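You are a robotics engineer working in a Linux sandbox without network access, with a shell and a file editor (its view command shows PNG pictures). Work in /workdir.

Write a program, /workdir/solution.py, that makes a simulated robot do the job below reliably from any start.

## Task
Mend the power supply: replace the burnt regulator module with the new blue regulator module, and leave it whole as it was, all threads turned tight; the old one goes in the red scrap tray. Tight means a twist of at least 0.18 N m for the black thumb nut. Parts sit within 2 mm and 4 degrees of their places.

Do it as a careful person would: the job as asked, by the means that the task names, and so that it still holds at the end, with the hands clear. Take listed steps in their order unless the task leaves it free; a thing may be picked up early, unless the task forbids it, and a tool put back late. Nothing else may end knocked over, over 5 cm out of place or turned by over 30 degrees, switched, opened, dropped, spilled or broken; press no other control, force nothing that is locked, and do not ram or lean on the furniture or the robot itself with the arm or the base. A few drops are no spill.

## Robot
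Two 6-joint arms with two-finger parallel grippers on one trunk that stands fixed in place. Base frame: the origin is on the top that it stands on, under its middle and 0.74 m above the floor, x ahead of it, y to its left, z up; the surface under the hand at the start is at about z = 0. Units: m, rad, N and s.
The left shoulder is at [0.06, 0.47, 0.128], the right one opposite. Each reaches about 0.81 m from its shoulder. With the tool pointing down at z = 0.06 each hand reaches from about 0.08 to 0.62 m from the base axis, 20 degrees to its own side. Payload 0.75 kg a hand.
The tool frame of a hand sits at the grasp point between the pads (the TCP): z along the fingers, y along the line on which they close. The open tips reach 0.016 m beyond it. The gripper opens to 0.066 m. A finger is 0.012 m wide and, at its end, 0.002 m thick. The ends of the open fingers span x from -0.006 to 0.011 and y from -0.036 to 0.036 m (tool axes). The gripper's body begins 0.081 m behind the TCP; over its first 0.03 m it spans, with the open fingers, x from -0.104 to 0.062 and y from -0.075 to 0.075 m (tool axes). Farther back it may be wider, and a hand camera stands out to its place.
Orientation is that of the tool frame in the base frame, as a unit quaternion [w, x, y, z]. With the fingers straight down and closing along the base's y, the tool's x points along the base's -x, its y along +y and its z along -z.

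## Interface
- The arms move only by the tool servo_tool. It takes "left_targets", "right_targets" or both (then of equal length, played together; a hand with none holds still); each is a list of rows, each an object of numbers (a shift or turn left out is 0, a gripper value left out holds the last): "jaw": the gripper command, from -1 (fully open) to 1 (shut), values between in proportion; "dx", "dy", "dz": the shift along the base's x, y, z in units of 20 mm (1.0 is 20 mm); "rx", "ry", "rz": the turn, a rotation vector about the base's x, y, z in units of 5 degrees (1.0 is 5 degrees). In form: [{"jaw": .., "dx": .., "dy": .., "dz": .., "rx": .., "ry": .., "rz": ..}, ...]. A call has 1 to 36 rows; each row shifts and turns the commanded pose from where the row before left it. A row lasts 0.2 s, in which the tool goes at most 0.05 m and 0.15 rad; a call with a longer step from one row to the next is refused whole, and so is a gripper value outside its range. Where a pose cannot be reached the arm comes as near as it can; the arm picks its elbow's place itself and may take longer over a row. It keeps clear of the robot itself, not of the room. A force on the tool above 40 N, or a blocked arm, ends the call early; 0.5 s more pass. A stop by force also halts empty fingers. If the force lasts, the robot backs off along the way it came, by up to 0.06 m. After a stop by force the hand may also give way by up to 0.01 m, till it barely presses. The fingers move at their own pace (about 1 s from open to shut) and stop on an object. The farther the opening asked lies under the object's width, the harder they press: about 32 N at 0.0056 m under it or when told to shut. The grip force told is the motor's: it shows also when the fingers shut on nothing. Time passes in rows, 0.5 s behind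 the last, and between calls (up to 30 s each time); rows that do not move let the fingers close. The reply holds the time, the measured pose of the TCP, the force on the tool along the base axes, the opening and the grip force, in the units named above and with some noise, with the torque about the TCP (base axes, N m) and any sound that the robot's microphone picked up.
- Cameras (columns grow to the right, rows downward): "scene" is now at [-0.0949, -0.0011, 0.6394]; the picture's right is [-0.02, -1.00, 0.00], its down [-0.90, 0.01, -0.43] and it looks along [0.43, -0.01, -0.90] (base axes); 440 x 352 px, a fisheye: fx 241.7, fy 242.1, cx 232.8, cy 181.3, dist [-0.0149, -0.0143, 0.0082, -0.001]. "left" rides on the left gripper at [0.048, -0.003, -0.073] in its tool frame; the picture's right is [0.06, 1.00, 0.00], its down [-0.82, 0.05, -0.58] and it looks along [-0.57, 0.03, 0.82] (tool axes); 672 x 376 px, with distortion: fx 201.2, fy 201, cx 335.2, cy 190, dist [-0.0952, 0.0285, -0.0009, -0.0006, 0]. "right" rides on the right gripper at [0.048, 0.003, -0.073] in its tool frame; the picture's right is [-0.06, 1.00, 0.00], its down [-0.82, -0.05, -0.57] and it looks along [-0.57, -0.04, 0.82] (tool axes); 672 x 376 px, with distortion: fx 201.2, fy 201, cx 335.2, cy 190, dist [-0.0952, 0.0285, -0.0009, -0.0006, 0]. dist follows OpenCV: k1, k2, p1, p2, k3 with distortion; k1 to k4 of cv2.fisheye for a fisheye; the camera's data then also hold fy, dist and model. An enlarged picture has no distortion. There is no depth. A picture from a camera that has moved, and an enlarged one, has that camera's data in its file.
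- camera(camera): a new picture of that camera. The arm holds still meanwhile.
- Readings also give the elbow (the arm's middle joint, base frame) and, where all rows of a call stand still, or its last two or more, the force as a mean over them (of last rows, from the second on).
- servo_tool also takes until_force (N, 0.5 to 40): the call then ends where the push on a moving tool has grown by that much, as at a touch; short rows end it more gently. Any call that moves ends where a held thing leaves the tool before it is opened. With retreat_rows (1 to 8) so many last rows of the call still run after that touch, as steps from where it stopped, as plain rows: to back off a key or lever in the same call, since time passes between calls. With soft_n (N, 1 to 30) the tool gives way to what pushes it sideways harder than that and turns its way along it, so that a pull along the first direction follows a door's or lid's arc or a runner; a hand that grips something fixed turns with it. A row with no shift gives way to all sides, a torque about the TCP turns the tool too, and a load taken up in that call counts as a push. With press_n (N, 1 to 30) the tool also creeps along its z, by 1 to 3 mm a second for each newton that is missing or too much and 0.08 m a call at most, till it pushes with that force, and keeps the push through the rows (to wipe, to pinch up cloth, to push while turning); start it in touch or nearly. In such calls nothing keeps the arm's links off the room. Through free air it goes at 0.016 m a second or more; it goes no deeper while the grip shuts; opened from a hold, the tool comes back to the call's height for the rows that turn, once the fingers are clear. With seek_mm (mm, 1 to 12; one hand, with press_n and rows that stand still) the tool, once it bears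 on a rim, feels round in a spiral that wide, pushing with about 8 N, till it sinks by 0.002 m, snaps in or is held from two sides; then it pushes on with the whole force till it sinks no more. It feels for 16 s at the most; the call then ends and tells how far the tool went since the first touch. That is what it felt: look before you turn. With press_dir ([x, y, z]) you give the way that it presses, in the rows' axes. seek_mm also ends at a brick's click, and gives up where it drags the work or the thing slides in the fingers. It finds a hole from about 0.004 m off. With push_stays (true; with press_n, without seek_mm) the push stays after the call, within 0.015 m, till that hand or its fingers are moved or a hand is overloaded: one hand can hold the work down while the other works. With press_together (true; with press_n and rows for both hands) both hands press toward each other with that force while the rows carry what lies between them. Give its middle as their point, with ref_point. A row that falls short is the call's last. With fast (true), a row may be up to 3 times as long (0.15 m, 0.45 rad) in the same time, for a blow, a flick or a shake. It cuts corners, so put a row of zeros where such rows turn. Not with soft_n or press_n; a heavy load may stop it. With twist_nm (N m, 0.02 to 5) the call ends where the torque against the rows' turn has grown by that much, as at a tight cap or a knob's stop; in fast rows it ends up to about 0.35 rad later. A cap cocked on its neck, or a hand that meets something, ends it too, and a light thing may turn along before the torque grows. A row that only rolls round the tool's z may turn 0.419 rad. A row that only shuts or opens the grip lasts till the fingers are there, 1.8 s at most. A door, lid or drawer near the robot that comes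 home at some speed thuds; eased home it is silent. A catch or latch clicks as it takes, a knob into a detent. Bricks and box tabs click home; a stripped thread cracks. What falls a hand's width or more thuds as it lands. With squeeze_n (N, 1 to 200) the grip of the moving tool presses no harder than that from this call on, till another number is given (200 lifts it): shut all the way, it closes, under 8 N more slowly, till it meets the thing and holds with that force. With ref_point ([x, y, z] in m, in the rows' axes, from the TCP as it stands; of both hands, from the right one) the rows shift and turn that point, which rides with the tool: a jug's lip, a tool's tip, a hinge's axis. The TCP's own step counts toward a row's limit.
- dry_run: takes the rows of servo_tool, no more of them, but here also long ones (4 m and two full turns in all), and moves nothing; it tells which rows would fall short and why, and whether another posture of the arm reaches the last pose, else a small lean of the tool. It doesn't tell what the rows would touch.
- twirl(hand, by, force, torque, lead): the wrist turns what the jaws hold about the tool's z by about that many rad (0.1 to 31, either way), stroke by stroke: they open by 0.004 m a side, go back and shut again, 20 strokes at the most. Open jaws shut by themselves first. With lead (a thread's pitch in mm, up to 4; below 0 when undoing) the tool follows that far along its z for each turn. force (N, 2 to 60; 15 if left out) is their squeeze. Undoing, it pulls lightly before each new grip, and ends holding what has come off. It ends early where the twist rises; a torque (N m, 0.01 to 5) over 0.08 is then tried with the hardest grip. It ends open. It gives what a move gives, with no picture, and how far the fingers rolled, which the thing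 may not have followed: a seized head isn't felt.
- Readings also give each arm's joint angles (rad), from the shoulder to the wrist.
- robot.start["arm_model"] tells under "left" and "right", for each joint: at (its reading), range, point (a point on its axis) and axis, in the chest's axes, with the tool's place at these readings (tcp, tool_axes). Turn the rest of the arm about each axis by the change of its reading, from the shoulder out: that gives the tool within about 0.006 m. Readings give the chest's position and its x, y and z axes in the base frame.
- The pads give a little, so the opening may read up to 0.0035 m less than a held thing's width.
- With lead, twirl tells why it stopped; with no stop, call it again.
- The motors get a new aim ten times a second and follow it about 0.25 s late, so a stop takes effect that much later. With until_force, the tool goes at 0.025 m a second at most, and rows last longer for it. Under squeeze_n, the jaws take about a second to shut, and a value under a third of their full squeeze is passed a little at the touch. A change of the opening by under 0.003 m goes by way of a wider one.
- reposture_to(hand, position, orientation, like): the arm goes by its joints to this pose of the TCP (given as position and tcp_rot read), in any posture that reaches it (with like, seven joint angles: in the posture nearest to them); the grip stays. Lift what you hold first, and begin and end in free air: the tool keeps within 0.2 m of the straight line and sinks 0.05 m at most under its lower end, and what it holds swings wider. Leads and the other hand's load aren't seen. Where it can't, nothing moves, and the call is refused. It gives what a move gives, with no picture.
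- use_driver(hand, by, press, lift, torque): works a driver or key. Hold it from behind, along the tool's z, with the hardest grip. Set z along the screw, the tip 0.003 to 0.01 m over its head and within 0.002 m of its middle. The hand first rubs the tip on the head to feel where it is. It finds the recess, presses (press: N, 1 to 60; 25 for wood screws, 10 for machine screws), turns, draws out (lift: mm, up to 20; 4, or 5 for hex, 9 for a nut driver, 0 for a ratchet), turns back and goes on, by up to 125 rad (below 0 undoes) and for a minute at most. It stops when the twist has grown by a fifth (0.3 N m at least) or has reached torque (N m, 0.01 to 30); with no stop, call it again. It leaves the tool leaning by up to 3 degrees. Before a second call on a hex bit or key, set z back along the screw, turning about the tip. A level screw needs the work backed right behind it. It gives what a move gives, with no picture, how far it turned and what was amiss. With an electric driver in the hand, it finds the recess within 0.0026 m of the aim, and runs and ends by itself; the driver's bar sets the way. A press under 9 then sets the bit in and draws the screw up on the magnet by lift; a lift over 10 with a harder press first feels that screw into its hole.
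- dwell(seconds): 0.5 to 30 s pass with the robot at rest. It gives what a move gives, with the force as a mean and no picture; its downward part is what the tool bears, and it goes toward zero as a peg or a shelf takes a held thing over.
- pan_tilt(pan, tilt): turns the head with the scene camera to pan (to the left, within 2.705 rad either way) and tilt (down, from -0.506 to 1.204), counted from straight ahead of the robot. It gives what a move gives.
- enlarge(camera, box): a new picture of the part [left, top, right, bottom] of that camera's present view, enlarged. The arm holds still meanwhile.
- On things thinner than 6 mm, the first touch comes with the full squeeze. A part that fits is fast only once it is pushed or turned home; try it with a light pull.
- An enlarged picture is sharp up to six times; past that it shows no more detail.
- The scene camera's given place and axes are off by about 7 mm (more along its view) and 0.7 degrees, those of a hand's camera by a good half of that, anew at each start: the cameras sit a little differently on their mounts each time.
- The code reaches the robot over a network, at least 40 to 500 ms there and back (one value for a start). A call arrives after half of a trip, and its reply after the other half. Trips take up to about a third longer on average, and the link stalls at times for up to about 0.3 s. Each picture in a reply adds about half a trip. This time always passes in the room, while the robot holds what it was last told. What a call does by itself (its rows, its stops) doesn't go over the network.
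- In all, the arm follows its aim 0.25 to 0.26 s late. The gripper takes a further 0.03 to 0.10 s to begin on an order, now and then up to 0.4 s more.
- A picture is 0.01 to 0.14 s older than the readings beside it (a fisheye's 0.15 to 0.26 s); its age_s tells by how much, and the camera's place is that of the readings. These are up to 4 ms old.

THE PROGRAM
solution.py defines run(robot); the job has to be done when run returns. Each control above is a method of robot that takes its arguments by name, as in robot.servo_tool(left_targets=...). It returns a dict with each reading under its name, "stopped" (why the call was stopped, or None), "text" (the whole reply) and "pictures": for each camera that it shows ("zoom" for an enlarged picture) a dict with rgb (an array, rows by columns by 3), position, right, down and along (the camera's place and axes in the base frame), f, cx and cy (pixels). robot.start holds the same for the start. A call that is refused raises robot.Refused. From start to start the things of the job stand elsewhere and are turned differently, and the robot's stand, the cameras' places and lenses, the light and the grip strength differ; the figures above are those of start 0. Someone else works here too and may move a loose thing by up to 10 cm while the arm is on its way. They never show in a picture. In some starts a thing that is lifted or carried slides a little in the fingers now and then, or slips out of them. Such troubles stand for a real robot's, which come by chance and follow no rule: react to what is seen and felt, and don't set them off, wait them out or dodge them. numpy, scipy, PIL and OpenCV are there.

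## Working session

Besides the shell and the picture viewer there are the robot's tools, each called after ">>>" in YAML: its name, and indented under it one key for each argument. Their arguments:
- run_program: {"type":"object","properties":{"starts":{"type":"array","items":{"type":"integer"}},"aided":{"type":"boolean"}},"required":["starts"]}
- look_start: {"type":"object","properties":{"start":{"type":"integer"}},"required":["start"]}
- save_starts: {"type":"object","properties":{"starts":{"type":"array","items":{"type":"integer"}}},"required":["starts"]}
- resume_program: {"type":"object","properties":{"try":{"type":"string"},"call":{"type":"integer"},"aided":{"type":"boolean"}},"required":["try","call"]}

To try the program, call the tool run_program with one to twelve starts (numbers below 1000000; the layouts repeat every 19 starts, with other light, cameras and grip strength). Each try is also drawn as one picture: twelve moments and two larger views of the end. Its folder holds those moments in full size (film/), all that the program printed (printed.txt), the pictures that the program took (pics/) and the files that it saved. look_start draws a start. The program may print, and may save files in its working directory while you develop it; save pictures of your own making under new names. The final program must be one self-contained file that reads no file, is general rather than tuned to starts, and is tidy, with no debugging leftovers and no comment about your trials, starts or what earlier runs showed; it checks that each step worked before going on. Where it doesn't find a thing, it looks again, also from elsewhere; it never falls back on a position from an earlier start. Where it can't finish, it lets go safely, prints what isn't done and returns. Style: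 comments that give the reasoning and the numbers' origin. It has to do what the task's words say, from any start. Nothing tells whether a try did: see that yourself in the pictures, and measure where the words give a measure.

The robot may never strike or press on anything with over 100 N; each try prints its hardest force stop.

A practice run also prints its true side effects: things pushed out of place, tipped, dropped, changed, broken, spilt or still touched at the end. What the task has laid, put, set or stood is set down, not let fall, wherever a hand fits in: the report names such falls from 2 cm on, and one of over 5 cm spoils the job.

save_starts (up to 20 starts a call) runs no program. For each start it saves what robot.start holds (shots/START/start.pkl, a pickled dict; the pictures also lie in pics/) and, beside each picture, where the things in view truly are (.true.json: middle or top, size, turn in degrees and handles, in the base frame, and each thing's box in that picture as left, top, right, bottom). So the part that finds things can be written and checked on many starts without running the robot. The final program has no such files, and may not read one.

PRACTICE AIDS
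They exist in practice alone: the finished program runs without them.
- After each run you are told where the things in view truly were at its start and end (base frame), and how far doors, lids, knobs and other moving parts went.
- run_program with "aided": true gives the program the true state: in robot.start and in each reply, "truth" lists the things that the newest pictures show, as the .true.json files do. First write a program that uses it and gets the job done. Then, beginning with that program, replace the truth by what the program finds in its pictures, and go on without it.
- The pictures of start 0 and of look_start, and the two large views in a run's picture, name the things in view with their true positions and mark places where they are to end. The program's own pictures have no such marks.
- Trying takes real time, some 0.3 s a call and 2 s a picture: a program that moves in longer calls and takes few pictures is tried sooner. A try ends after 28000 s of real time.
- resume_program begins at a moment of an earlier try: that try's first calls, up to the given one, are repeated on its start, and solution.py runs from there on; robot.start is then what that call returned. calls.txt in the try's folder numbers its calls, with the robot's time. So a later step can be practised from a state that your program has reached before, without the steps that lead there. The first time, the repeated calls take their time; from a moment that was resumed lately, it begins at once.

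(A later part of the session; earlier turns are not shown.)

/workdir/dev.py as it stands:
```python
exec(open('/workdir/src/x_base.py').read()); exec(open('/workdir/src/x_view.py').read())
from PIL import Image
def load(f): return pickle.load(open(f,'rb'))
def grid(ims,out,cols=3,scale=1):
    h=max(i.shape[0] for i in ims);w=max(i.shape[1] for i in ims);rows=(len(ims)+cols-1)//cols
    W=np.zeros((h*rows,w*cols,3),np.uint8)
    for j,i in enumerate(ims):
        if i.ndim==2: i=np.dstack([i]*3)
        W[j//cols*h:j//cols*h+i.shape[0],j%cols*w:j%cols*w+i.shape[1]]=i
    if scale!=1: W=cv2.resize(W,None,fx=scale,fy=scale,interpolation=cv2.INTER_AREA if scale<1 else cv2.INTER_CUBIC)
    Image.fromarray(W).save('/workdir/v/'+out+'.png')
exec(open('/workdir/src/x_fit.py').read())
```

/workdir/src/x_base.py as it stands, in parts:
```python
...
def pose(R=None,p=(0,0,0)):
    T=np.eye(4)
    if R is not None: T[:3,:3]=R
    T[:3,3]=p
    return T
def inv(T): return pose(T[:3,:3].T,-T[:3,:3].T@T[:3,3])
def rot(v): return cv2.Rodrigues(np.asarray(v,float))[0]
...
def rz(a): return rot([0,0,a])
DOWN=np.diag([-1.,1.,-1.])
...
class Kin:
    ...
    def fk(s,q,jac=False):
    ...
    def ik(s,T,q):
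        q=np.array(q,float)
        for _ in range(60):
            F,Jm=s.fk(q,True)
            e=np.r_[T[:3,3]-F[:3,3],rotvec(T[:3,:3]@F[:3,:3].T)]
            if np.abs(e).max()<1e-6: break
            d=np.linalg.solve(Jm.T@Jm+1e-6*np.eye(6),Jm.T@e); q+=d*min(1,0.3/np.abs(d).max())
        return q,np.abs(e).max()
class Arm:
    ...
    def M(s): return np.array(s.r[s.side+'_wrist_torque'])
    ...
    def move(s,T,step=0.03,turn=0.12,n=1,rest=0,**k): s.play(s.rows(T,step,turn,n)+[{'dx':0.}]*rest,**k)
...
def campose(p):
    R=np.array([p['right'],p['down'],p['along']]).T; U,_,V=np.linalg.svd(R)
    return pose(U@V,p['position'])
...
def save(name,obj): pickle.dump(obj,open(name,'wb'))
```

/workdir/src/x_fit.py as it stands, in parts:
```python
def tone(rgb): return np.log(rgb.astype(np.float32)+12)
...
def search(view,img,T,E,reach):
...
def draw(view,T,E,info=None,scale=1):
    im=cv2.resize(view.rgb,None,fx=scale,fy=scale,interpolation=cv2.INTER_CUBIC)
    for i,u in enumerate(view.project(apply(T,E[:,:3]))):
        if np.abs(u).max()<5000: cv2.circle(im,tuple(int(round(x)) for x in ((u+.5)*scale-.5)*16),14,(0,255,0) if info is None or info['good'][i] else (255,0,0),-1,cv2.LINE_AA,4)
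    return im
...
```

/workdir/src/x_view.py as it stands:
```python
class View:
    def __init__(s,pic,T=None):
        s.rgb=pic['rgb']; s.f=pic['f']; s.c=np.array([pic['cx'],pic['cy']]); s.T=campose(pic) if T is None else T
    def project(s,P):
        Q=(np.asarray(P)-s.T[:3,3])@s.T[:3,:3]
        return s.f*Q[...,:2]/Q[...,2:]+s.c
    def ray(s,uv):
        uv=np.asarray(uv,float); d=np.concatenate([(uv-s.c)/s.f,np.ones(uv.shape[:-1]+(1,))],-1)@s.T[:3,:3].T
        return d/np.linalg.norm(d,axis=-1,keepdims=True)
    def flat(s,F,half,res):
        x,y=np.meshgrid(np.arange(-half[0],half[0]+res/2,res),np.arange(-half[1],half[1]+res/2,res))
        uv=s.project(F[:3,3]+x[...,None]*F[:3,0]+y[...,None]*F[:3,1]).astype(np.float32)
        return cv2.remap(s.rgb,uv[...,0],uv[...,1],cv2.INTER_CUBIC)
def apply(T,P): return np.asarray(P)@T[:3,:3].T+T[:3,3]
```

```bash
cd /workdir; cat > t3.py <<'EOF'
from dev import *
for s in (2,10,8):
    d=load(f'data/cov{s}.pkl'); K=Kin(d['model']['left']); qp=None; A=[]
    for o in d['out']:
        q=np.array(o['r']['left_joint angles'])[J]; qc,_=K.ik(o['cmd'],q)
        T,Jm=K.fk(q,True); tau=Jm.T@np.r_[o['r']['left_wrist_force'],o['r']['left_wrist_torque']]
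        if qp is not None: A.append(np.r_[q-qp,1e3*(qc-q),tau,q])
        qp=q
    A=np.array(A)
    for j in range(6):
        print(s,'j',j,' '.join(f"{sg:+d}: {A[A[:,j]*sg>.03,6+j].mean():5.1f} sd {A[A[:,j]*sg>.03,6+j].std():3.1f} tau {A[A[:,j]*sg>.03,12+j].mean():5.2f}" for sg in(1,-1)))
    if s==2: print(np.sort(A[:,18+3])[10:22], np.sort(A[:,18])[10:22])
ims=[]
for s in (2,10,8):
    d=load(f'data/cov{s}.pkl'); ims+=[d['fing'][i][1]['rgb'] for i in (0,2)]; print([w for w,_ in d['fing']])
grid(ims,'m',2)
EOF
python3 t3.py
```

```text
2 j 0 +1:  -1.4 sd 5.6 tau -0.19 -1:  -4.6 sd 4.6 tau  0.00
2 j 1 +1:   7.4 sd 6.9 tau  0.28 -1: -20.2 sd 5.3 tau  0.17
2 j 2 +1:  -7.2 sd 4.9 tau -1.48 -1: -18.1 sd 9.3 tau  1.83
2 j 3 +1:   4.2 sd 8.3 tau -0.01 -1:   0.6 sd 9.7 tau -0.04
2 j 4 +1:   6.4 sd 10.8 tau  0.88 -1:   0.3 sd 4.8 tau -0.86
2 j 5 +1:  -1.1 sd 6.1 tau -0.01 -1:  -9.9 sd 9.2 tau  0.01
[-0.061 -0.038 -0.012 -0.012 -0.012 -0.01  -0.01  -0.007 -0.007 -0.002 -0.002 -0.002] [0.869 0.89  0.894 0.906 0.922 0.923 0.93  0.93  0.935 0.944 0.948 0.951]
10 j 0 +1:   1.4 sd 5.9 tau -0.19 -1:  -4.0 sd 3.5 tau -0.04
10 j 1 +1:   5.7 sd 8.9 tau  0.56 -1: -22.6 sd 5.9 tau -0.02
10 j 2 +1:   1.2 sd 7.0 tau -2.18 -1: -11.9 sd 10.9 tau  2.41
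10 j 3 +1:   8.0 sd 8.0 tau -0.00 -1:   2.9 sd 9.7 tau -0.03
10 j 4 +1:  -3.4 sd 12.6 tau  1.24 -1:  -3.9 sd 7.2 tau -1.23
10 j 5 +1:   0.7 sd 6.7 tau -0.01 -1:  -5.9 sd 6.0 tau  0.01
8 j 0 +1:   1.0 sd 5.3 tau -0.08 -1:  -2.7 sd 3.9 tau  0.25
8 j 1 +1:  -0.4 sd 15.4 tau  1.04 -1: -26.8 sd 5.6 tau  0.07
8 j 2 +1:   0.1 sd 5.8 tau -1.74 -1:  -1.8 sd 23.1 tau  2.26
8 j 3 +1:  -0.4 sd 11.3 tau -0.01 -1:  -1.4 sd 13.1 tau  0.01
8 j 4 +1:  -4.7 sd 17.7 tau  1.45 -1:  -7.8 sd 9.2 tau -1.15
8 j 5 +1:   2.0 sd 6.0 tau -0.02 -1:  -5.7 sd 7.5 tau  0.01
[0.05, 0.0345, 0.0204, 0.0064, 0.0661, 0.0502, 0.0351, 0.0201, 0.006, 0.0657]
[0.0498, 0.0349, 0.0198, 0.0058, 0.0662, 0.0499, 0.0348, 0.0201, 0.006, 0.0664]
[0.05, 0.035, 0.0198, 0.0062, 0.0658, 0.0497, 0.0348, 0.0199, 0.0058, 0.066]
```

View /workdir/v/m.png

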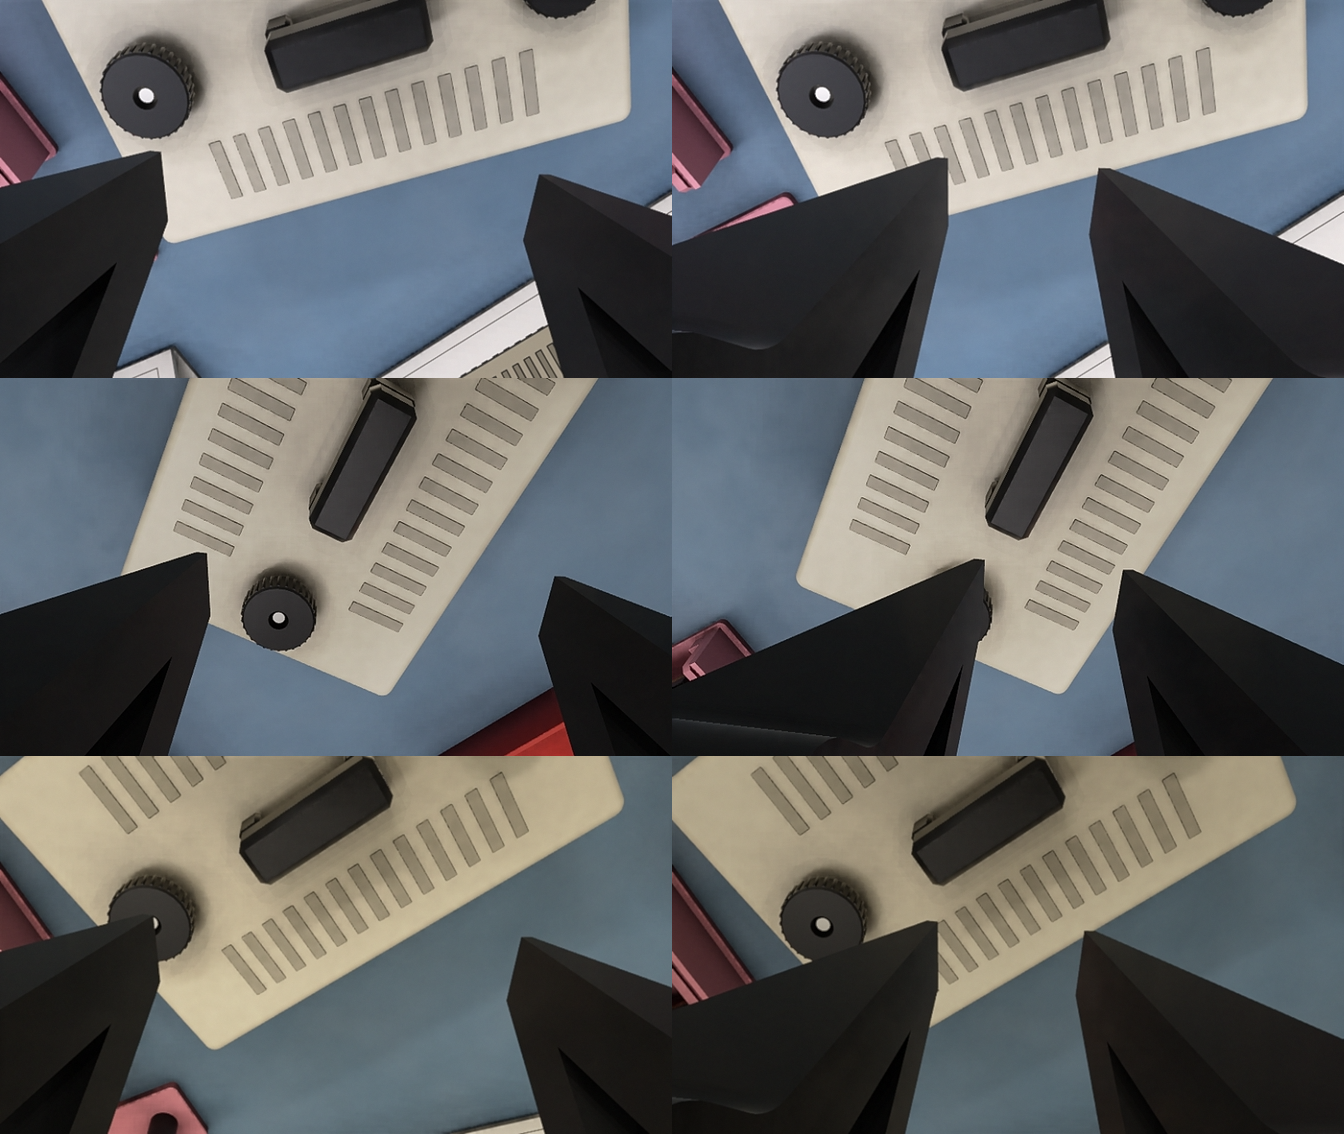

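```bash
cd /workdir; cat > t3.py <<'EOF'
from dev import *
np.set_printoptions(precision=2)
for s in (8,):
    d=load(f'data/cov{s}.pkl'); K=Kin(d['model']['left']); qp=None; A=[]
    for o in d['out']:
        q=np.array(o['r']['left_joint angles'])[J]; qc,_=K.ik(o['cmd'],q)
        T,Jm=K.fk(q,True); tau=Jm.T@np.r_[o['r']['left_wrist_force'],o['r']['left_wrist_torque']]
        if qp is not None: print(o['r']['t'],q-qp,np.round(1e3*(qc-q)),tau, np.round(1e3*(o['cmd']-T)[:3,3],1))
        qp=q
EOF
python3 t3.py
```

```text
18.4 [ 0.   -0.04  0.31  0.   -0.24 -0.01] [ -2. -29.   3.  -2.  -5.  -1.] [-0.36 -0.29 -2.35 -0.05 -1.66  0.01] [ 1.1  0.8 12.4]
20.2 [ 0.    0.06 -0.22  0.    0.14  0.  ] [ -4.   7. -13.  -2.   4.  -2.] [0.31 0.61 2.38 0.15 1.71 0.02] [ 2.8 -0.5  0.4]
22.0 [-0.08 -0.09  0.22  0.   -0.1  -0.08] [ -5. -30.   4.  -2.  -5.  -3.] [ 0.15 -0.16 -2.4   0.09 -1.76  0.04] [ 1.5  2.2 12.6]
23.7 [-0.01  0.   -0.04  0.    0.01 -0.01] [ -4.  11. -16.  -2.   5.  -3.] [ 0.34  1.28  2.71  0.14  1.43 -0.01] [ 3.4 -1.1 -0.1]
25.6 [ 0.02 -0.01 -0.04  0.    0.08  0.02] [  2. -28. -11.  -2.   3.   4.] [-0.02  1.38  0.8  -0.01 -0.22 -0.02] [-0.8 -0.2 16.2]
41.6 [ 0.05 -0.01  0.15 -0.01 -0.16  0.57] [  0. -24.  -1.   4.   0.   1.] [-0.48 -0.38 -2.39 -0.25 -1.58 -0.  ] [-0.8 -0.3 11.2]
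44.1 [ 0.03  0.01 -0.15 -0.01  0.12  0.56] [ -6.   5. -11.  17.  -0.  -5.] [-0.15  0.84  2.4  -0.    1.43 -0.02] [ 0.8 -2.4  1. ]
46.5 [ 0.    0.02 -0.09  0.    0.08  0.52] [ -6. -11.  16.  15. -24.   2.] [ 0.04  0.75  1.36  0.08  0.71 -0.03] [ 0.3 -1.1  0.3]
49.0 [-0.    0.22 -0.38  0.    0.17  0.52] [ -8. -23.  42.  12. -41.   0.] [0.01 1.4  2.71 0.01 2.06 0.01] [ 1.8  0.1 -0.3]
51.5 [ 0.    0.01  0.02 -0.   -0.03 -0.51] [ -6. -18.  32.  17. -29. -13.] [ 0.1  -0.87 -0.37  0.1   0.17  0.01] [-0.2 -0.  -0.3]
53.9 [-0.02 -0.1   0.17  0.   -0.05 -0.55] [-12. -38.  12.  17. -10.  -9.] [ 0.39 -0.64 -2.96  0.12 -2.45 -0.02] [ 0.6  3.7 14.8]
56.3 [ 0.09  0.02  0.12 -0.17  0.04 -0.44] [ -3.   8. -10.   7.   4.  -6.] [ 0.14  0.1   1.15  0.23  0.89 -0.02] [ 0.6 -1.1 -1.4]
59.6 [ 0.13  0.01  0.09 -0.17 -0.16 -0.89] [  3. -24.  -9. -11.   5.  -1.] [ 0.68  0.07 -2.34 -0.03 -1.99  0.01] [ 0.8 -0.7 14.9]
62.0 [-0.09 -0.07  0.09  0.1  -0.11 -0.6 ] [  1. -28.   1. -11.  -5.   6.] [ 1.05  0.26 -1.44  0.2  -1.36 -0.01] [ 2.   0.2 13.5]
64.7 [-0.36 -0.22  0.21  0.53 -0.15 -0.95] [  4. -31.   3. -11.  -9.   5.] [-0.11  0.03 -1.76  0.14 -1.5  -0.  ] [-0.2  0.8 12.4]
67.5 [ 0.2   0.52 -0.86 -0.33  0.72 -0.29] [  7. -22.  37. -18. -35.  -3.] [-0.34  1.44  2.59 -0.01  2.16  0.01] [ 0.3 -1.   0.3]
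70.2 [ 0.13  0.12 -0.11 -0.27 -0.05  0.56] [  9. -16.  30. -21. -25.  12.] [-0.52  1.05  2.06  0.1   2.14 -0.06] [ 0.1 -1.3  0.8]
72.7 [ 0.03 -0.47  0.77  0.04 -0.48  0.67] [  7. -30.   1. -16.  -3.  13.] [ 0.65 -0.39 -2.32 -0.   -1.61 -0.01] [-0.4  0.  14.4]
75.3 [-0.24  0.24 -0.46  0.44  0.35  0.31] [  1.  12. -23.  -5.  10.   3.] [ 0.08  0.79  2.49 -0.2   2.1   0.01] [ 1.6 -1.3  0.1]
78.2 [ 0.09 -0.55  0.94 -0.2  -0.9   0.58] [  3. -18.  -3.  -3.   2.   8.] [-0.24  0.05 -1.86 -0.05 -1.16  0.03] [-0.6 -0.4  9. ]
80.4 [ 0.08  0.57 -1.01 -0.03  0.88  0.06] [  1.  15. -30.  -0.  12.   0.] [-0.05  1.37  2.81  0.09  2.24 -0.03] [ 0.7 -2.7  0.8]
82.3 [-0.13 -0.   -0.03  0.23  0.05 -0.06] [ -3. -15. -12.   9.   4.  -7.] [ 0.15  1.77  1.73 -0.14  0.76  0.02] [-0.4 -0.1 11.4]
84.3 [-0.07 -0.55  0.89 -0.08 -0.67 -0.15] [ -6. -24.   2.  -1.  -7. -10.] [ 0.07 -0.22 -2.45  0.21 -1.57  0.02] [1.8 2.1 9.8]
86.5 [ 0.02  0.41 -0.58 -0.03  0.51  0.04] [  4.  11. -19.  -0.   9.   3.] [-0.33  1.04  2.6  -0.15  1.72 -0.04] [-0.3 -3.   0.1]
89.2 [-0.1  -0.01  0.1   0.33 -0.12  0.42] [ -4. -30.  -0.   8.  -3.   0.] [-0.65 -0.89 -2.77  0.21 -1.91 -0.02] [ 0.3  0.4 14.9]
91.8 [ 0.23 -0.08  0.03 -0.35 -0.11  0.75] [ -5. -20.  -8.  15.  -3.  -6.] [-0.36  1.65  1.6  -0.18  0.46 -0.03] [ 0.2 -1.5 12.4]
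94.3 [-0.14  0.07 -0.12  0.15  0.14  0.39] [-10.  -4.   9.  19. -18.  -6.] [ 0.91  0.62  2.58  0.08  2.   -0.01] [ 2.2 -0.8 -0. ]
96.9 [ 0.18 -0.4   0.69 -0.26 -0.63 -0.31] [ -7. -23.   6.  20. -18. -23.] [-0.24  0.38 -1.99 -0.08 -1.41  0.03] [-0.  -1.2  9. ]
100.4 [-0.38  0.24 -0.42  0.51  0.52 -1.47] [ -2.  17. -24.   3.  11.  -5.] [ 0.61  1.07  2.44 -0.35  1.31  0.04] [ 3.3 -2.  -0.4]
```

```bash
cd /workdir; cat > src/e3.py <<'EOF'
def run(robot):
    L=Arm(robot,'left',robot.start['arm_model'])
    out=[]
    for p in ([0.3,0.08,0.15],):
        T=pose(rz(-0.8)@DOWN,p); L.move(T,rest=2)
        q0,_=L.kin.ik(T,L.q)
        for rep in range(2):
            seq=list(range(0,40,4))+list(range(40,-40,-4))+list(range(-40,1,4))
            for s in seq:
                qc=q0+s*1e-3*np.array([.5,1,-1,.5,.5,.5])*(1 if rep==0 else np.array([1,1,-1,-1,-1,1]))
                L.move(L.kin.fk(qc)); out.append((rep,qc-q0,L.kin.ik(L.T,L.q)[0]-q0,L.q-q0,L.F,L.M,L.r['t']))
            for i in range(3):
                L.r=robot.dwell(seconds=2); out.append((rep,qc-q0,L.kin.ik(L.T,L.q)[0]-q0,L.q-q0,L.F,L.M,L.r['t']))
    save('data.pkl',out)
EOF
cat src/x_base.py src/e3.py > solution.py; cat > plot.py <<'EOF'
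import numpy as np, cv2
def plot(series,w=440,h=300,title=''):
    im=np.full((h,w,3),255,np.uint8); X=np.concatenate([s[0] for s in series]);Y=np.concatenate([s[1] for s in series])
    x0,x1,y0,y1=X.min(),X.max()+1e-9,Y.min(),Y.max()+1e-9
    cols=[(200,0,0),(0,0,200),(0,150,0),(200,120,0),(150,0,150),(0,150,150)]
    for k,(x,y) in enumerate(series):
        P=np.c_[35+(np.array(x)-x0)/(x1-x0)*(w-45),h-20-(np.array(y)-y0)/(y1-y0)*(h-40)].astype(np.int32)
        cv2.polylines(im,[P],False,cols[k%6],1,cv2.LINE_AA)
        for p in P: cv2.circle(im,tuple(map(int,p)),2,cols[k%6],-1)
    for t,p in[(title,(100,12)),(f'{y1:.3g}',(0,22)),(f'{y0:.3g}',(0,h-20)),(f'{x0:.3g}',(30,h-4)),(f'{x1:.3g}',(w-40,h-4))]: cv2.putText(im,t,p,0,.4,(0,0,0))
    return im
EOF
```

```text
(no output)
```

>>> run_program:
  starts: [8]

```text
start 8: the program ran to its end; ended at 95 s after 89 calls; force stops 0; side effects: none; picture: runs/005_start8/film.png
truly, at the start (base frame, m): power supply chassis middle [0.324, 0.06, 0.042], turned -80.0 degrees; power supply cover middle [0.324, 0.06, 0.053], turned -80.0 degrees; blue regulator module middle [0.199, 0.243, 0.01], turned -176.0 degrees; black thumb nut middle [0.314, 0.117, 0.079], turned -80.0 degrees; black thumb nut middle [0.333, 0.003, 0.079], turned -80.0 degrees; red scrap tray top [0.4, 0.259, 0.004], turned 128.0 degrees; holding bar middle [0.34, -0.423, 0.018], turned -90.0 degrees; pink bar rest middle [0.34, -0.423, 0.007], turned -90.0 degrees; red scrap tray middle [0.4, 0.259, 0.014], turned -52.0 degrees; pink module holder middle [0.285, 0.265, 0.011], turned -90.0 degrees; computer leaflet middle [0.614, -0.298, 0.133], turned -90.0 degrees; power supply leaflet middle [0.638, 0.165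, 0.133], turned -99.0 degrees; green blade fuse middle [0.452, -0.172, 0.024], turned -90.0 degrees; program card middle [0.394, -0.127, 0.044], turned -90.0 degrees; sound card middle [0.362, -0.127, 0.044], turned -90.0 degrees; processor card middle [0.33, -0.127, 0.044], turned -90.0 degrees
truly, at the end (base frame, m): power supply chassis middle [0.324, 0.06, 0.042], turned -80.0 degrees; power supply cover middle [0.324, 0.06, 0.053], turned -80.0 degrees; blue regulator module middle [0.199, 0.243, 0.01], turned -176.0 degrees; black thumb nut middle [0.314, 0.117, 0.079], turned -80.0 degrees; black thumb nut middle [0.333, 0.003, 0.079], turned -80.0 degrees; red scrap tray top [0.4, 0.259, 0.004], turned 128.0 degrees; holding bar middle [0.34, -0.423, 0.018], turned -90.0 degrees; pink bar rest middle [0.34, -0.423, 0.007], turned -90.0 degrees; pink module holder middle [0.285, 0.265, 0.011], turned -90.0 degrees; serial card middle [0.298, -0.127, 0.044], turned -90.0 degrees; processor card middle [0.33, -0.127, 0.044], turned -90.0 degrees; video card middle [0.266, -0.127, 0.044], turned -90.0 degrees; sound card middle [0.362, -0.127, 0.044], turned -90.0 degrees; spacer sleeve middle [0.452, -0.078, 0.046], turned 90.0 degrees; memory card middle [0.234, -0.127, 0.044], turned -90.0 degrees; red scrap tray middle [0.4, 0.259, 0.014], turned -52.0 degrees
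```

```bash
cd /workdir; cat > t3.py <<'EOF'
from dev import *
from plot import plot
d=load('runs/005_start8/data.pkl')
C=np.array([o[1] for o in d])*1e3;Q=np.array([o[2] for o in d])*1e3;Q2=np.array([o[3] for o in d])*1e3;rep=np.array([o[0] for o in d])
grid([plot([(C[rep==r,j],Q[rep==r,j]) for r in(0,1)]+[(C[rep==0,j],Q2[rep==0,j])],title=f'joint {j}') for j in range(6)],'m',3)
print(np.round(Q[38:44],1))
EOF
python3 t3.py
```

```text
[[ -9.5 -18.   27.9  -2.3 -13.2 -12.9]
 [ -4.9 -18.4  27.1  -3.5 -13.7  -8.2]
 [ -5.1 -14.4  20.    4.9  -9.1  -6.9]
 [ -3.6 -14.5  19.3   3.8  -9.8  -7.9]
 [ -3.1 -13.4  16.9   3.8  -8.6  -7.4]
 [ -2.4 -11.7  13.9   3.8  -7.3  -6.7]]
```

View /workdir/v/m.png

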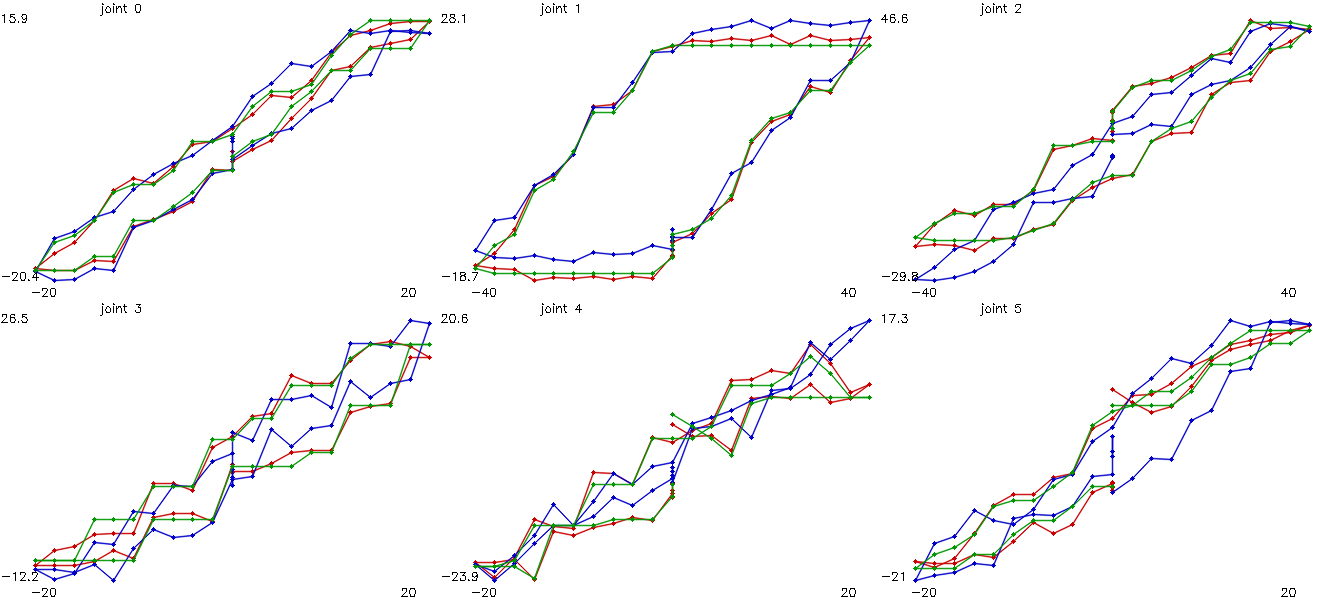

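```bash
cd /workdir; cat > src/e3.py <<'EOF'
def run(robot):
    L=Arm(robot,'left',robot.start['arm_model'])
    out=[]
    T0=pose(rz(-0.8)@DOWN,[0.3,0.08,0.15]); L.move(T0,rest=2)
    q0,_=L.kin.ik(T0,L.q)
    for rep,j in enumerate([0,3,4]):
        seq=list(range(0,16,1))+list(range(16,-4,-1))+[0]
        for s in seq:
            qc=q0.copy(); qc[j]+=s*1e-3*(1 if j==0 else 1.5)
            L.move(L.kin.fk(qc)); out.append((rep,qc-q0,L.kin.ik(L.T,L.q)[0]-q0,L.q-q0,L.cmd.copy(),L.T))
    save('data.pkl',out)
EOF
cat src/x_base.py src/e3.py > solution.py
```

```text
(no output)
```

>>> run_program:
  starts: [8]

```text
start 8: the program ran to its end; ended at 105 s after 112 calls; force stops 0; side effects: none; picture: runs/006_start8/film.png
truly, at the start (base frame, m): power supply chassis middle [0.324, 0.06, 0.042], turned -80.0 degrees; power supply cover middle [0.324, 0.06, 0.053], turned -80.0 degrees; blue regulator module middle [0.199, 0.243, 0.01], turned -176.0 degrees; black thumb nut middle [0.314, 0.117, 0.079], turned -80.0 degrees; black thumb nut middle [0.333, 0.003, 0.079], turned -80.0 degrees; red scrap tray top [0.4, 0.259, 0.004], turned 128.0 degrees; holding bar middle [0.34, -0.423, 0.018], turned -90.0 degrees; pink bar rest middle [0.34, -0.423, 0.007], turned -90.0 degrees; red scrap tray middle [0.4, 0.259, 0.014], turned -52.0 degrees; pink module holder middle [0.285, 0.265, 0.011], turned -90.0 degrees; computer leaflet middle [0.614, -0.298, 0.133], turned -90.0 degrees; power supply leaflet middle [0.638, 0.165, 0.133], turned -99.0 degrees; green blade fuse middle [0.452, -0.172, 0.024], turned -90.0 degrees; program card middle [0.394, -0.127, 0.044], turned -90.0 degrees; sound card middle [0.362, -0.127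, 0.044], turned -90.0 degrees; processor card middle [0.33, -0.127, 0.044], turned -90.0 degrees
truly, at the end (base frame, m): power supply chassis middle [0.324, 0.06, 0.042], turned -80.0 degrees; power supply cover middle [0.324, 0.06, 0.053], turned -80.0 degrees; blue regulator module middle [0.199, 0.243, 0.01], turned -176.0 degrees; black thumb nut middle [0.314, 0.117, 0.079], turned -80.0 degrees; black thumb nut middle [0.333, 0.003, 0.079], turned -80.0 degrees; red scrap tray top [0.4, 0.259, 0.004], turned 128.0 degrees; holding bar middle [0.34, -0.423, 0.018], turned -90.0 degrees; pink bar rest middle [0.34, -0.423, 0.007], turned -90.0 degrees; pink module holder middle [0.285, 0.265, 0.011], turned -90.0 degrees; serial card middle [0.298, -0.127, 0.044], turned -90.0 degrees; processor card middle [0.33, -0.127, 0.044], turned -90.0 degrees; video card middle [0.266, -0.127, 0.044], turned -90.0 degrees; sound card middle [0.362, -0.127, 0.044], turned -90.0 degrees; spacer sleeve middle [0.452, -0.078, 0.046], turned 90.0 degrees; red scrap tray middle [0.4, 0.259, 0.014], turned -52.0 degrees; memory card middle [0.234, -0.127, 0.044], turned -90.0 degrees
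```

```bash
cd /workdir; cat > t3.py <<'EOF'
from dev import *
from plot import plot
d=load('runs/006_start8/data.pkl')
C=np.array([o[1] for o in d])*1e3;Q=np.array([o[2] for o in d])*1e3;Q2=np.array([o[3] for o in d])*1e3;n=np.arange(len(d))
P=np.array([o[4][:3,3] for o in d])*1e3;M=np.array([o[5][:3,3] for o in d])*1e3
grid([plot([(n,C[:,j]),(n,Q[:,j]),(n,Q2[:,j])],title=f'joint {j}') for j in range(6)]+[plot([(n,P[:,j]),(n,M[:,j])],title='xyz'[j]) for j in range(3)],'m',3)
EOF
python3 t3.py
```

```text
(no output)
```

View /workdir/v/m.png

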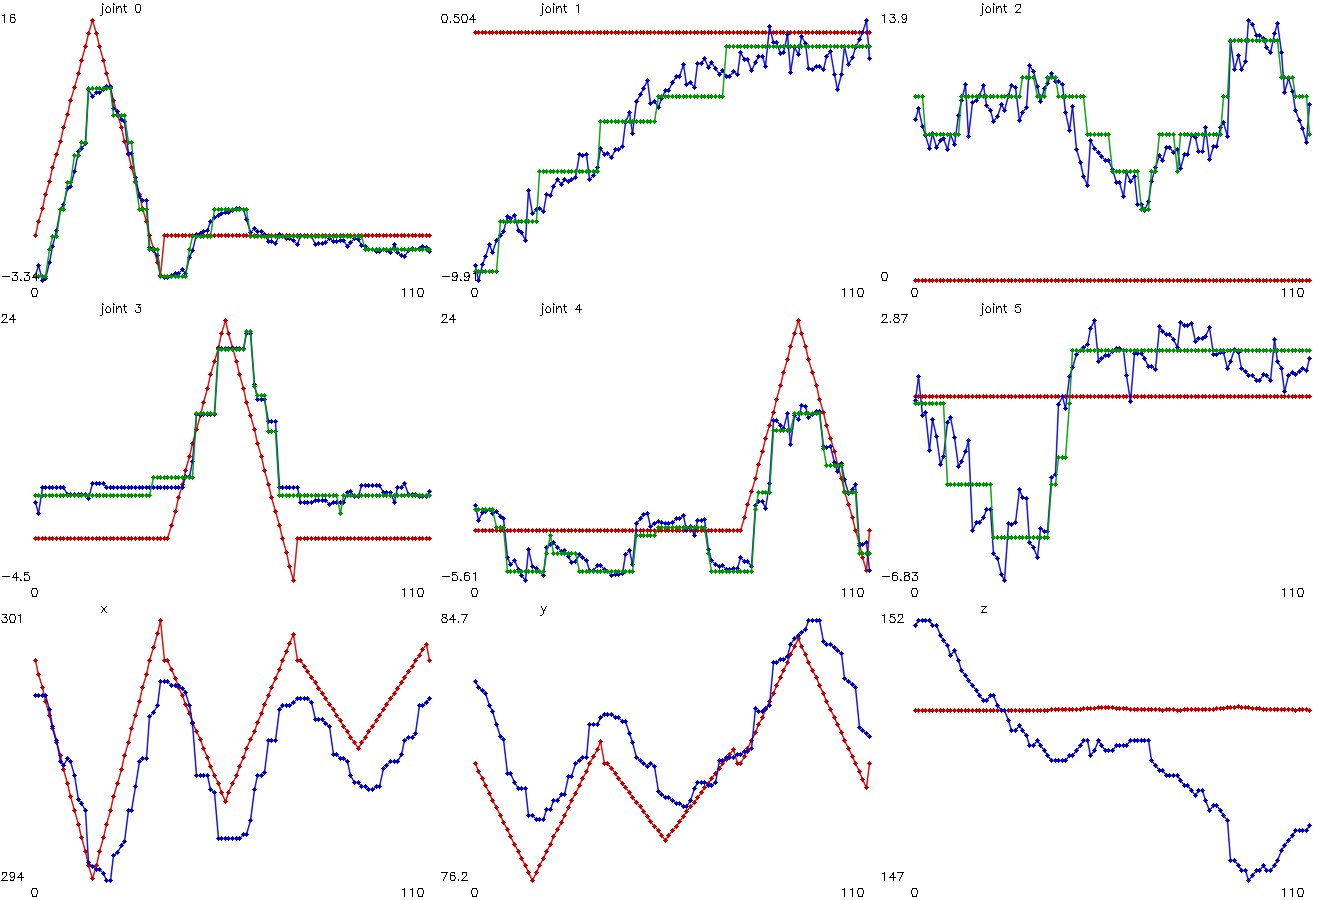

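```bash
cd /workdir; cat > t4.py <<'EOF'
from dev import *
from scipy.optimize import least_squares
def ex(v): return pose(rot(v[3:]),v[:3])
cams={2:([-1.8,.3,5.5],[-.13,.22,-.93]),10:([-4.6,-1.9,-1.9],[-.27,-.84,.43]),8:([-2.1,-.4,3.1],[-.26,1.43,-1.4])}
V=[]
for k,s in enumerate((2,10,8)):
    d=load(f'data/cov{s}.pkl'); K=Kin(d['model']['left'])
    Xs=[inv(K.fk(np.array(o['r']['left_joint angles'])[J]))@campose(o['pic']) for o in d['out']]
    X=pose(Rot.from_matrix([x[:3,:3] for x in Xs]).mean().as_matrix(),np.mean([x[:3,3] for x in Xs],0))
    X=X@ex(np.r_[np.array(cams[s][0])*1e-3,np.radians(cams[s][1])])
    for (w,p),w0 in zip(d['fing'],[0.05,0.035,0.02,0.006,0.066]*2):
        if w0>.01: V.append((k,w0,View(p,X)))
def hit(v,uv,y): r=v.ray(uv); return v.T[:3,3]+r*(y-v.T[1,3])/r[1]
v=V[0][2]
for uv,y in [((161,153),-.025),((167,221),-.025),((127,370),-.025),((540,175),.025),((524,240),.025),((549,370),.025)]: print(uv,hit(v,uv,y)*1e3)
v=V[4*2][2]
for uv,y in [((206,175),-.025),((210,240),-.025),((166,370),-.025),((556,199),.025),((539,258),.025),((561,370),.025)]: print(uv,hit(v,uv,y)*1e3)
v=V[4*4][2]
for uv,y in [((155,159),-.025),((159,227),-.025),((118,370),-.025),((522,181),.025),((507,245),.025),((532,370),.025)]: print(uv,hit(v,uv,y)*1e3)
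save('data/fing.pkl',V)
im=cv2.resize(V[2][2].rgb[130:300,170:520],None,fx=4,fy=4,interpolation=cv2.INTER_CUBIC)
grid([(255*(im/255.)**.5).astype(np.uint8)],'m',1)
EOF
python3 t4.py
```

```text
(161, 153) [  8.7484 -25.      14.5414]
(167, 221) [ -1.3147 -25.      15.0383]
(127, 370) [ -7.7938 -25.      -9.0056]
(540, 175) [ 8.5675 25.     16.9775]
(524, 240) [-1.1176 25.     16.4637]
(549, 370) [-7.5108 25.     -4.5034]
(206, 175) [  8.6054 -25.      17.61  ]
(210, 240) [ -1.7785 -25.      17.1568]
(166, 370) [ -1.074  -25.     -14.1664]
(556, 199) [ 8.3643 25.     15.2931]
(539, 258) [-1.9137 25.     16.1888]
(561, 370) [-8.3387 25.     -2.5119]
(155, 159) [  7.8637 -25.      15.3737]
(159, 227) [ -2.2355 -25.      15.2025]
(118, 370) [ -7.5821 -25.      -9.5713]
(522, 181) [ 8.2655 25.     17.4412]
(507, 245) [-1.4093 25.     16.4705]
(532, 370) [-7.1359 25.     -4.9314]
```

View /workdir/v/m.png

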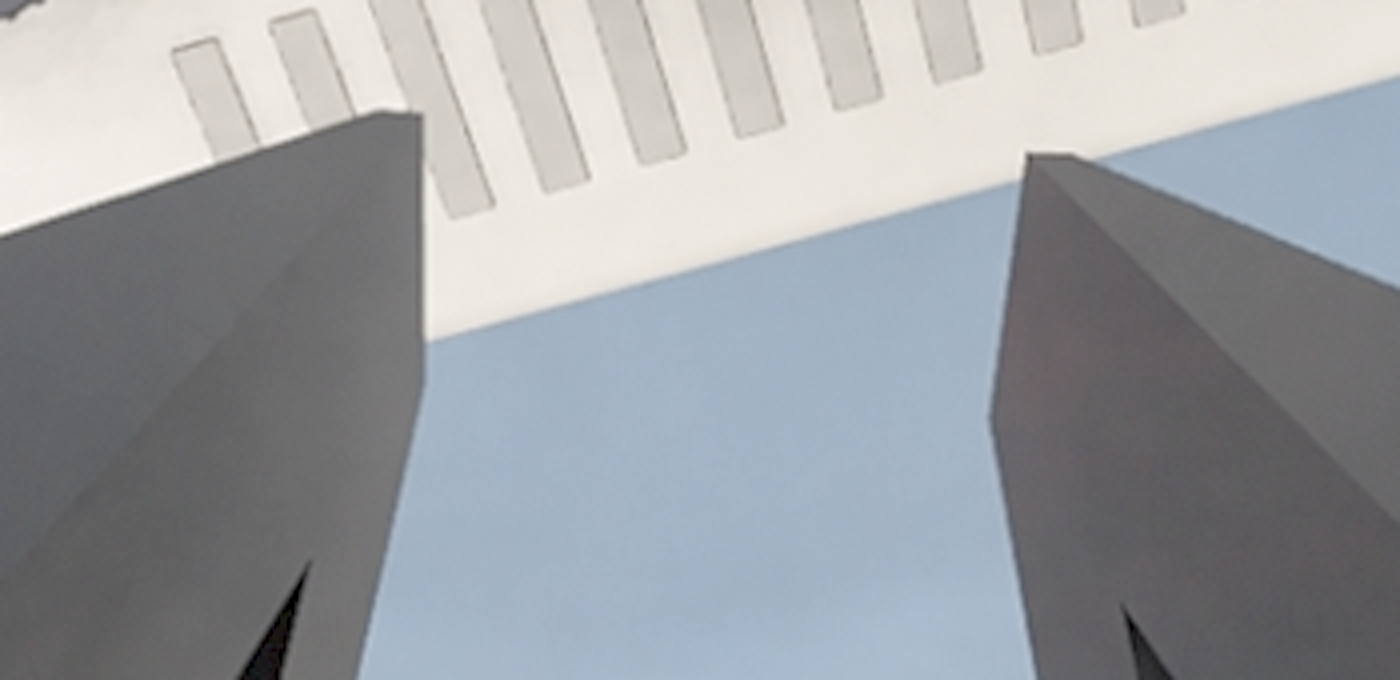

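```bash
cd /workdir; cat >> src/x_fit.py <<'EOF'
def seg(a,b,inward,want=(0,0,0),n=8,trim=.1):
    a=np.array(a,float);b=np.array(b,float); s=trim+(1-2*trim)*(np.arange(n)+.5)/n
    return np.c_[a+s[:,None]*(b-a),np.tile([*((b-a)/np.linalg.norm(b-a)),*inward,*want],(n,1))]
def matches(view,T,E,r):
    img=cv2.GaussianBlur(tone(view.rgb),(0,0),max(.7,r/10))
    uv,n,off,val,inside=search(view,img,T,E,r); w=np.minimum(val,.3)/(1+(off/(r/1.5))**2); k=w.argmax(1); i=np.arange(len(E))
    return uv+off[i,k][:,None]*n,n,w[i,k]>0.02
EOF
cat > t5.py <<'EOF'
from dev import *
from scipy.optimize import least_squares
def ex(v): return pose(rot(v[3:]),v[:3])
V=load('data/fing.pkl')
def model(p,w):
    p=p*1e-3; out=[]
    for s in(-1,1):
        f=lambda x,y,z:(x,s*(w/2+y),z)
        A=f(p[0],p[1],p[2]);B=f(p[3],p[4],p[5]);C=f(p[6],p[7],-.005);A2=f(p[8],p[9],p[10]);D=f(p[11],p[12],-.005)
        dk=(-1,-1,-1)
        out+=[seg(A,B,(0,s,0),dk,10),seg(B,C,(0,s,0),dk,14),seg(A,A2,(0,0,-1),dk,3,.2),seg(A2,D,(0,0,-1),dk,14)]
    return np.vstack(out)
p0=np.array([8.4,0,16,-1.6,0,16,-7.5,0,8.4,1.5,16,14,14.]); x=np.r_[p0,np.zeros(18)]
def Tk(x,k): return ex(x[13+6*k:19+6*k]*[1e-3,1e-3,1e-3,.01745,.01745,.01745])
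for r in (25,15,8,4,3):
    M=[matches(v,Tk(x,k),model(x[:13],w),r) for k,w,v in V]
    def res(x):
        o=[((v.project(apply(Tk(x,k),model(x[:13],w)[:,:3]))-m)*n).sum(1)*ok for (k,w,v),(m,n,ok) in zip(V,M)]
        return np.r_[np.concatenate(o),(x[13:].reshape(3,6)/[.1,.1,.1,.03,.03,1]).ravel(),(x[:13]-p0)*.1]
    o=least_squares(res,x,loss='soft_l1',f_scale=.5); x=o.x; print(r,np.median(np.abs(o.fun))*1.5,np.round(x[:13],2))
print(x[13:].reshape(3,6)); print(np.round(np.median(np.abs(o.fun[:82*len(V)].reshape(len(V),-1)),1),2))
grid([draw(v,Tk(x,k),model(x[:13],w)) for k,w,v in V[::7]],'m',2)
EOF
python3 t5.py
```

```text
25 0.36703305618932136 [ 8.39 -0.01 16.43 -1.36 -0.12 16.15 -8.87  1.83  8.01  1.69 17.57 12.89  8.64]
15 0.27701631182587877 [ 8.39 -0.01 16.43 -1.4  -0.14 16.07 -8.88  1.96  8.29  1.6  16.89 12.85 10.5 ]
8 0.2422412299090281 [ 8.39 -0.01 16.44 -1.4  -0.14 16.09 -8.9   1.96  8.3   1.53 16.9  12.72 11.13]
4 0.22128889516145023 [ 8.39 -0.   16.44 -1.4  -0.14 16.09 -8.9   1.96  8.31  1.52 16.88 12.72 11.14]
3 0.21851099945395283 [ 8.39 -0.01 16.44 -1.41 -0.13 16.1  -8.89  1.96  8.32  1.52 16.85 12.71 11.15]
[[ 0.1869 -0.2745 -0.1786  0.029  -0.0038 -0.9339]
 [-0.002   0.0553  0.3384  0.001   0.005   1.3074]
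 [-0.3678 -0.2465 -0.0013  0.0051 -0.0012 -1.6141]]
[0.14 0.14 0.18 0.1  0.12 0.14 0.19 0.48 0.06 0.09 0.1  0.09 0.07 0.1  0.11 0.09 0.22 0.31 0.26 0.12 0.2  0.31 0.51 0.27]
```

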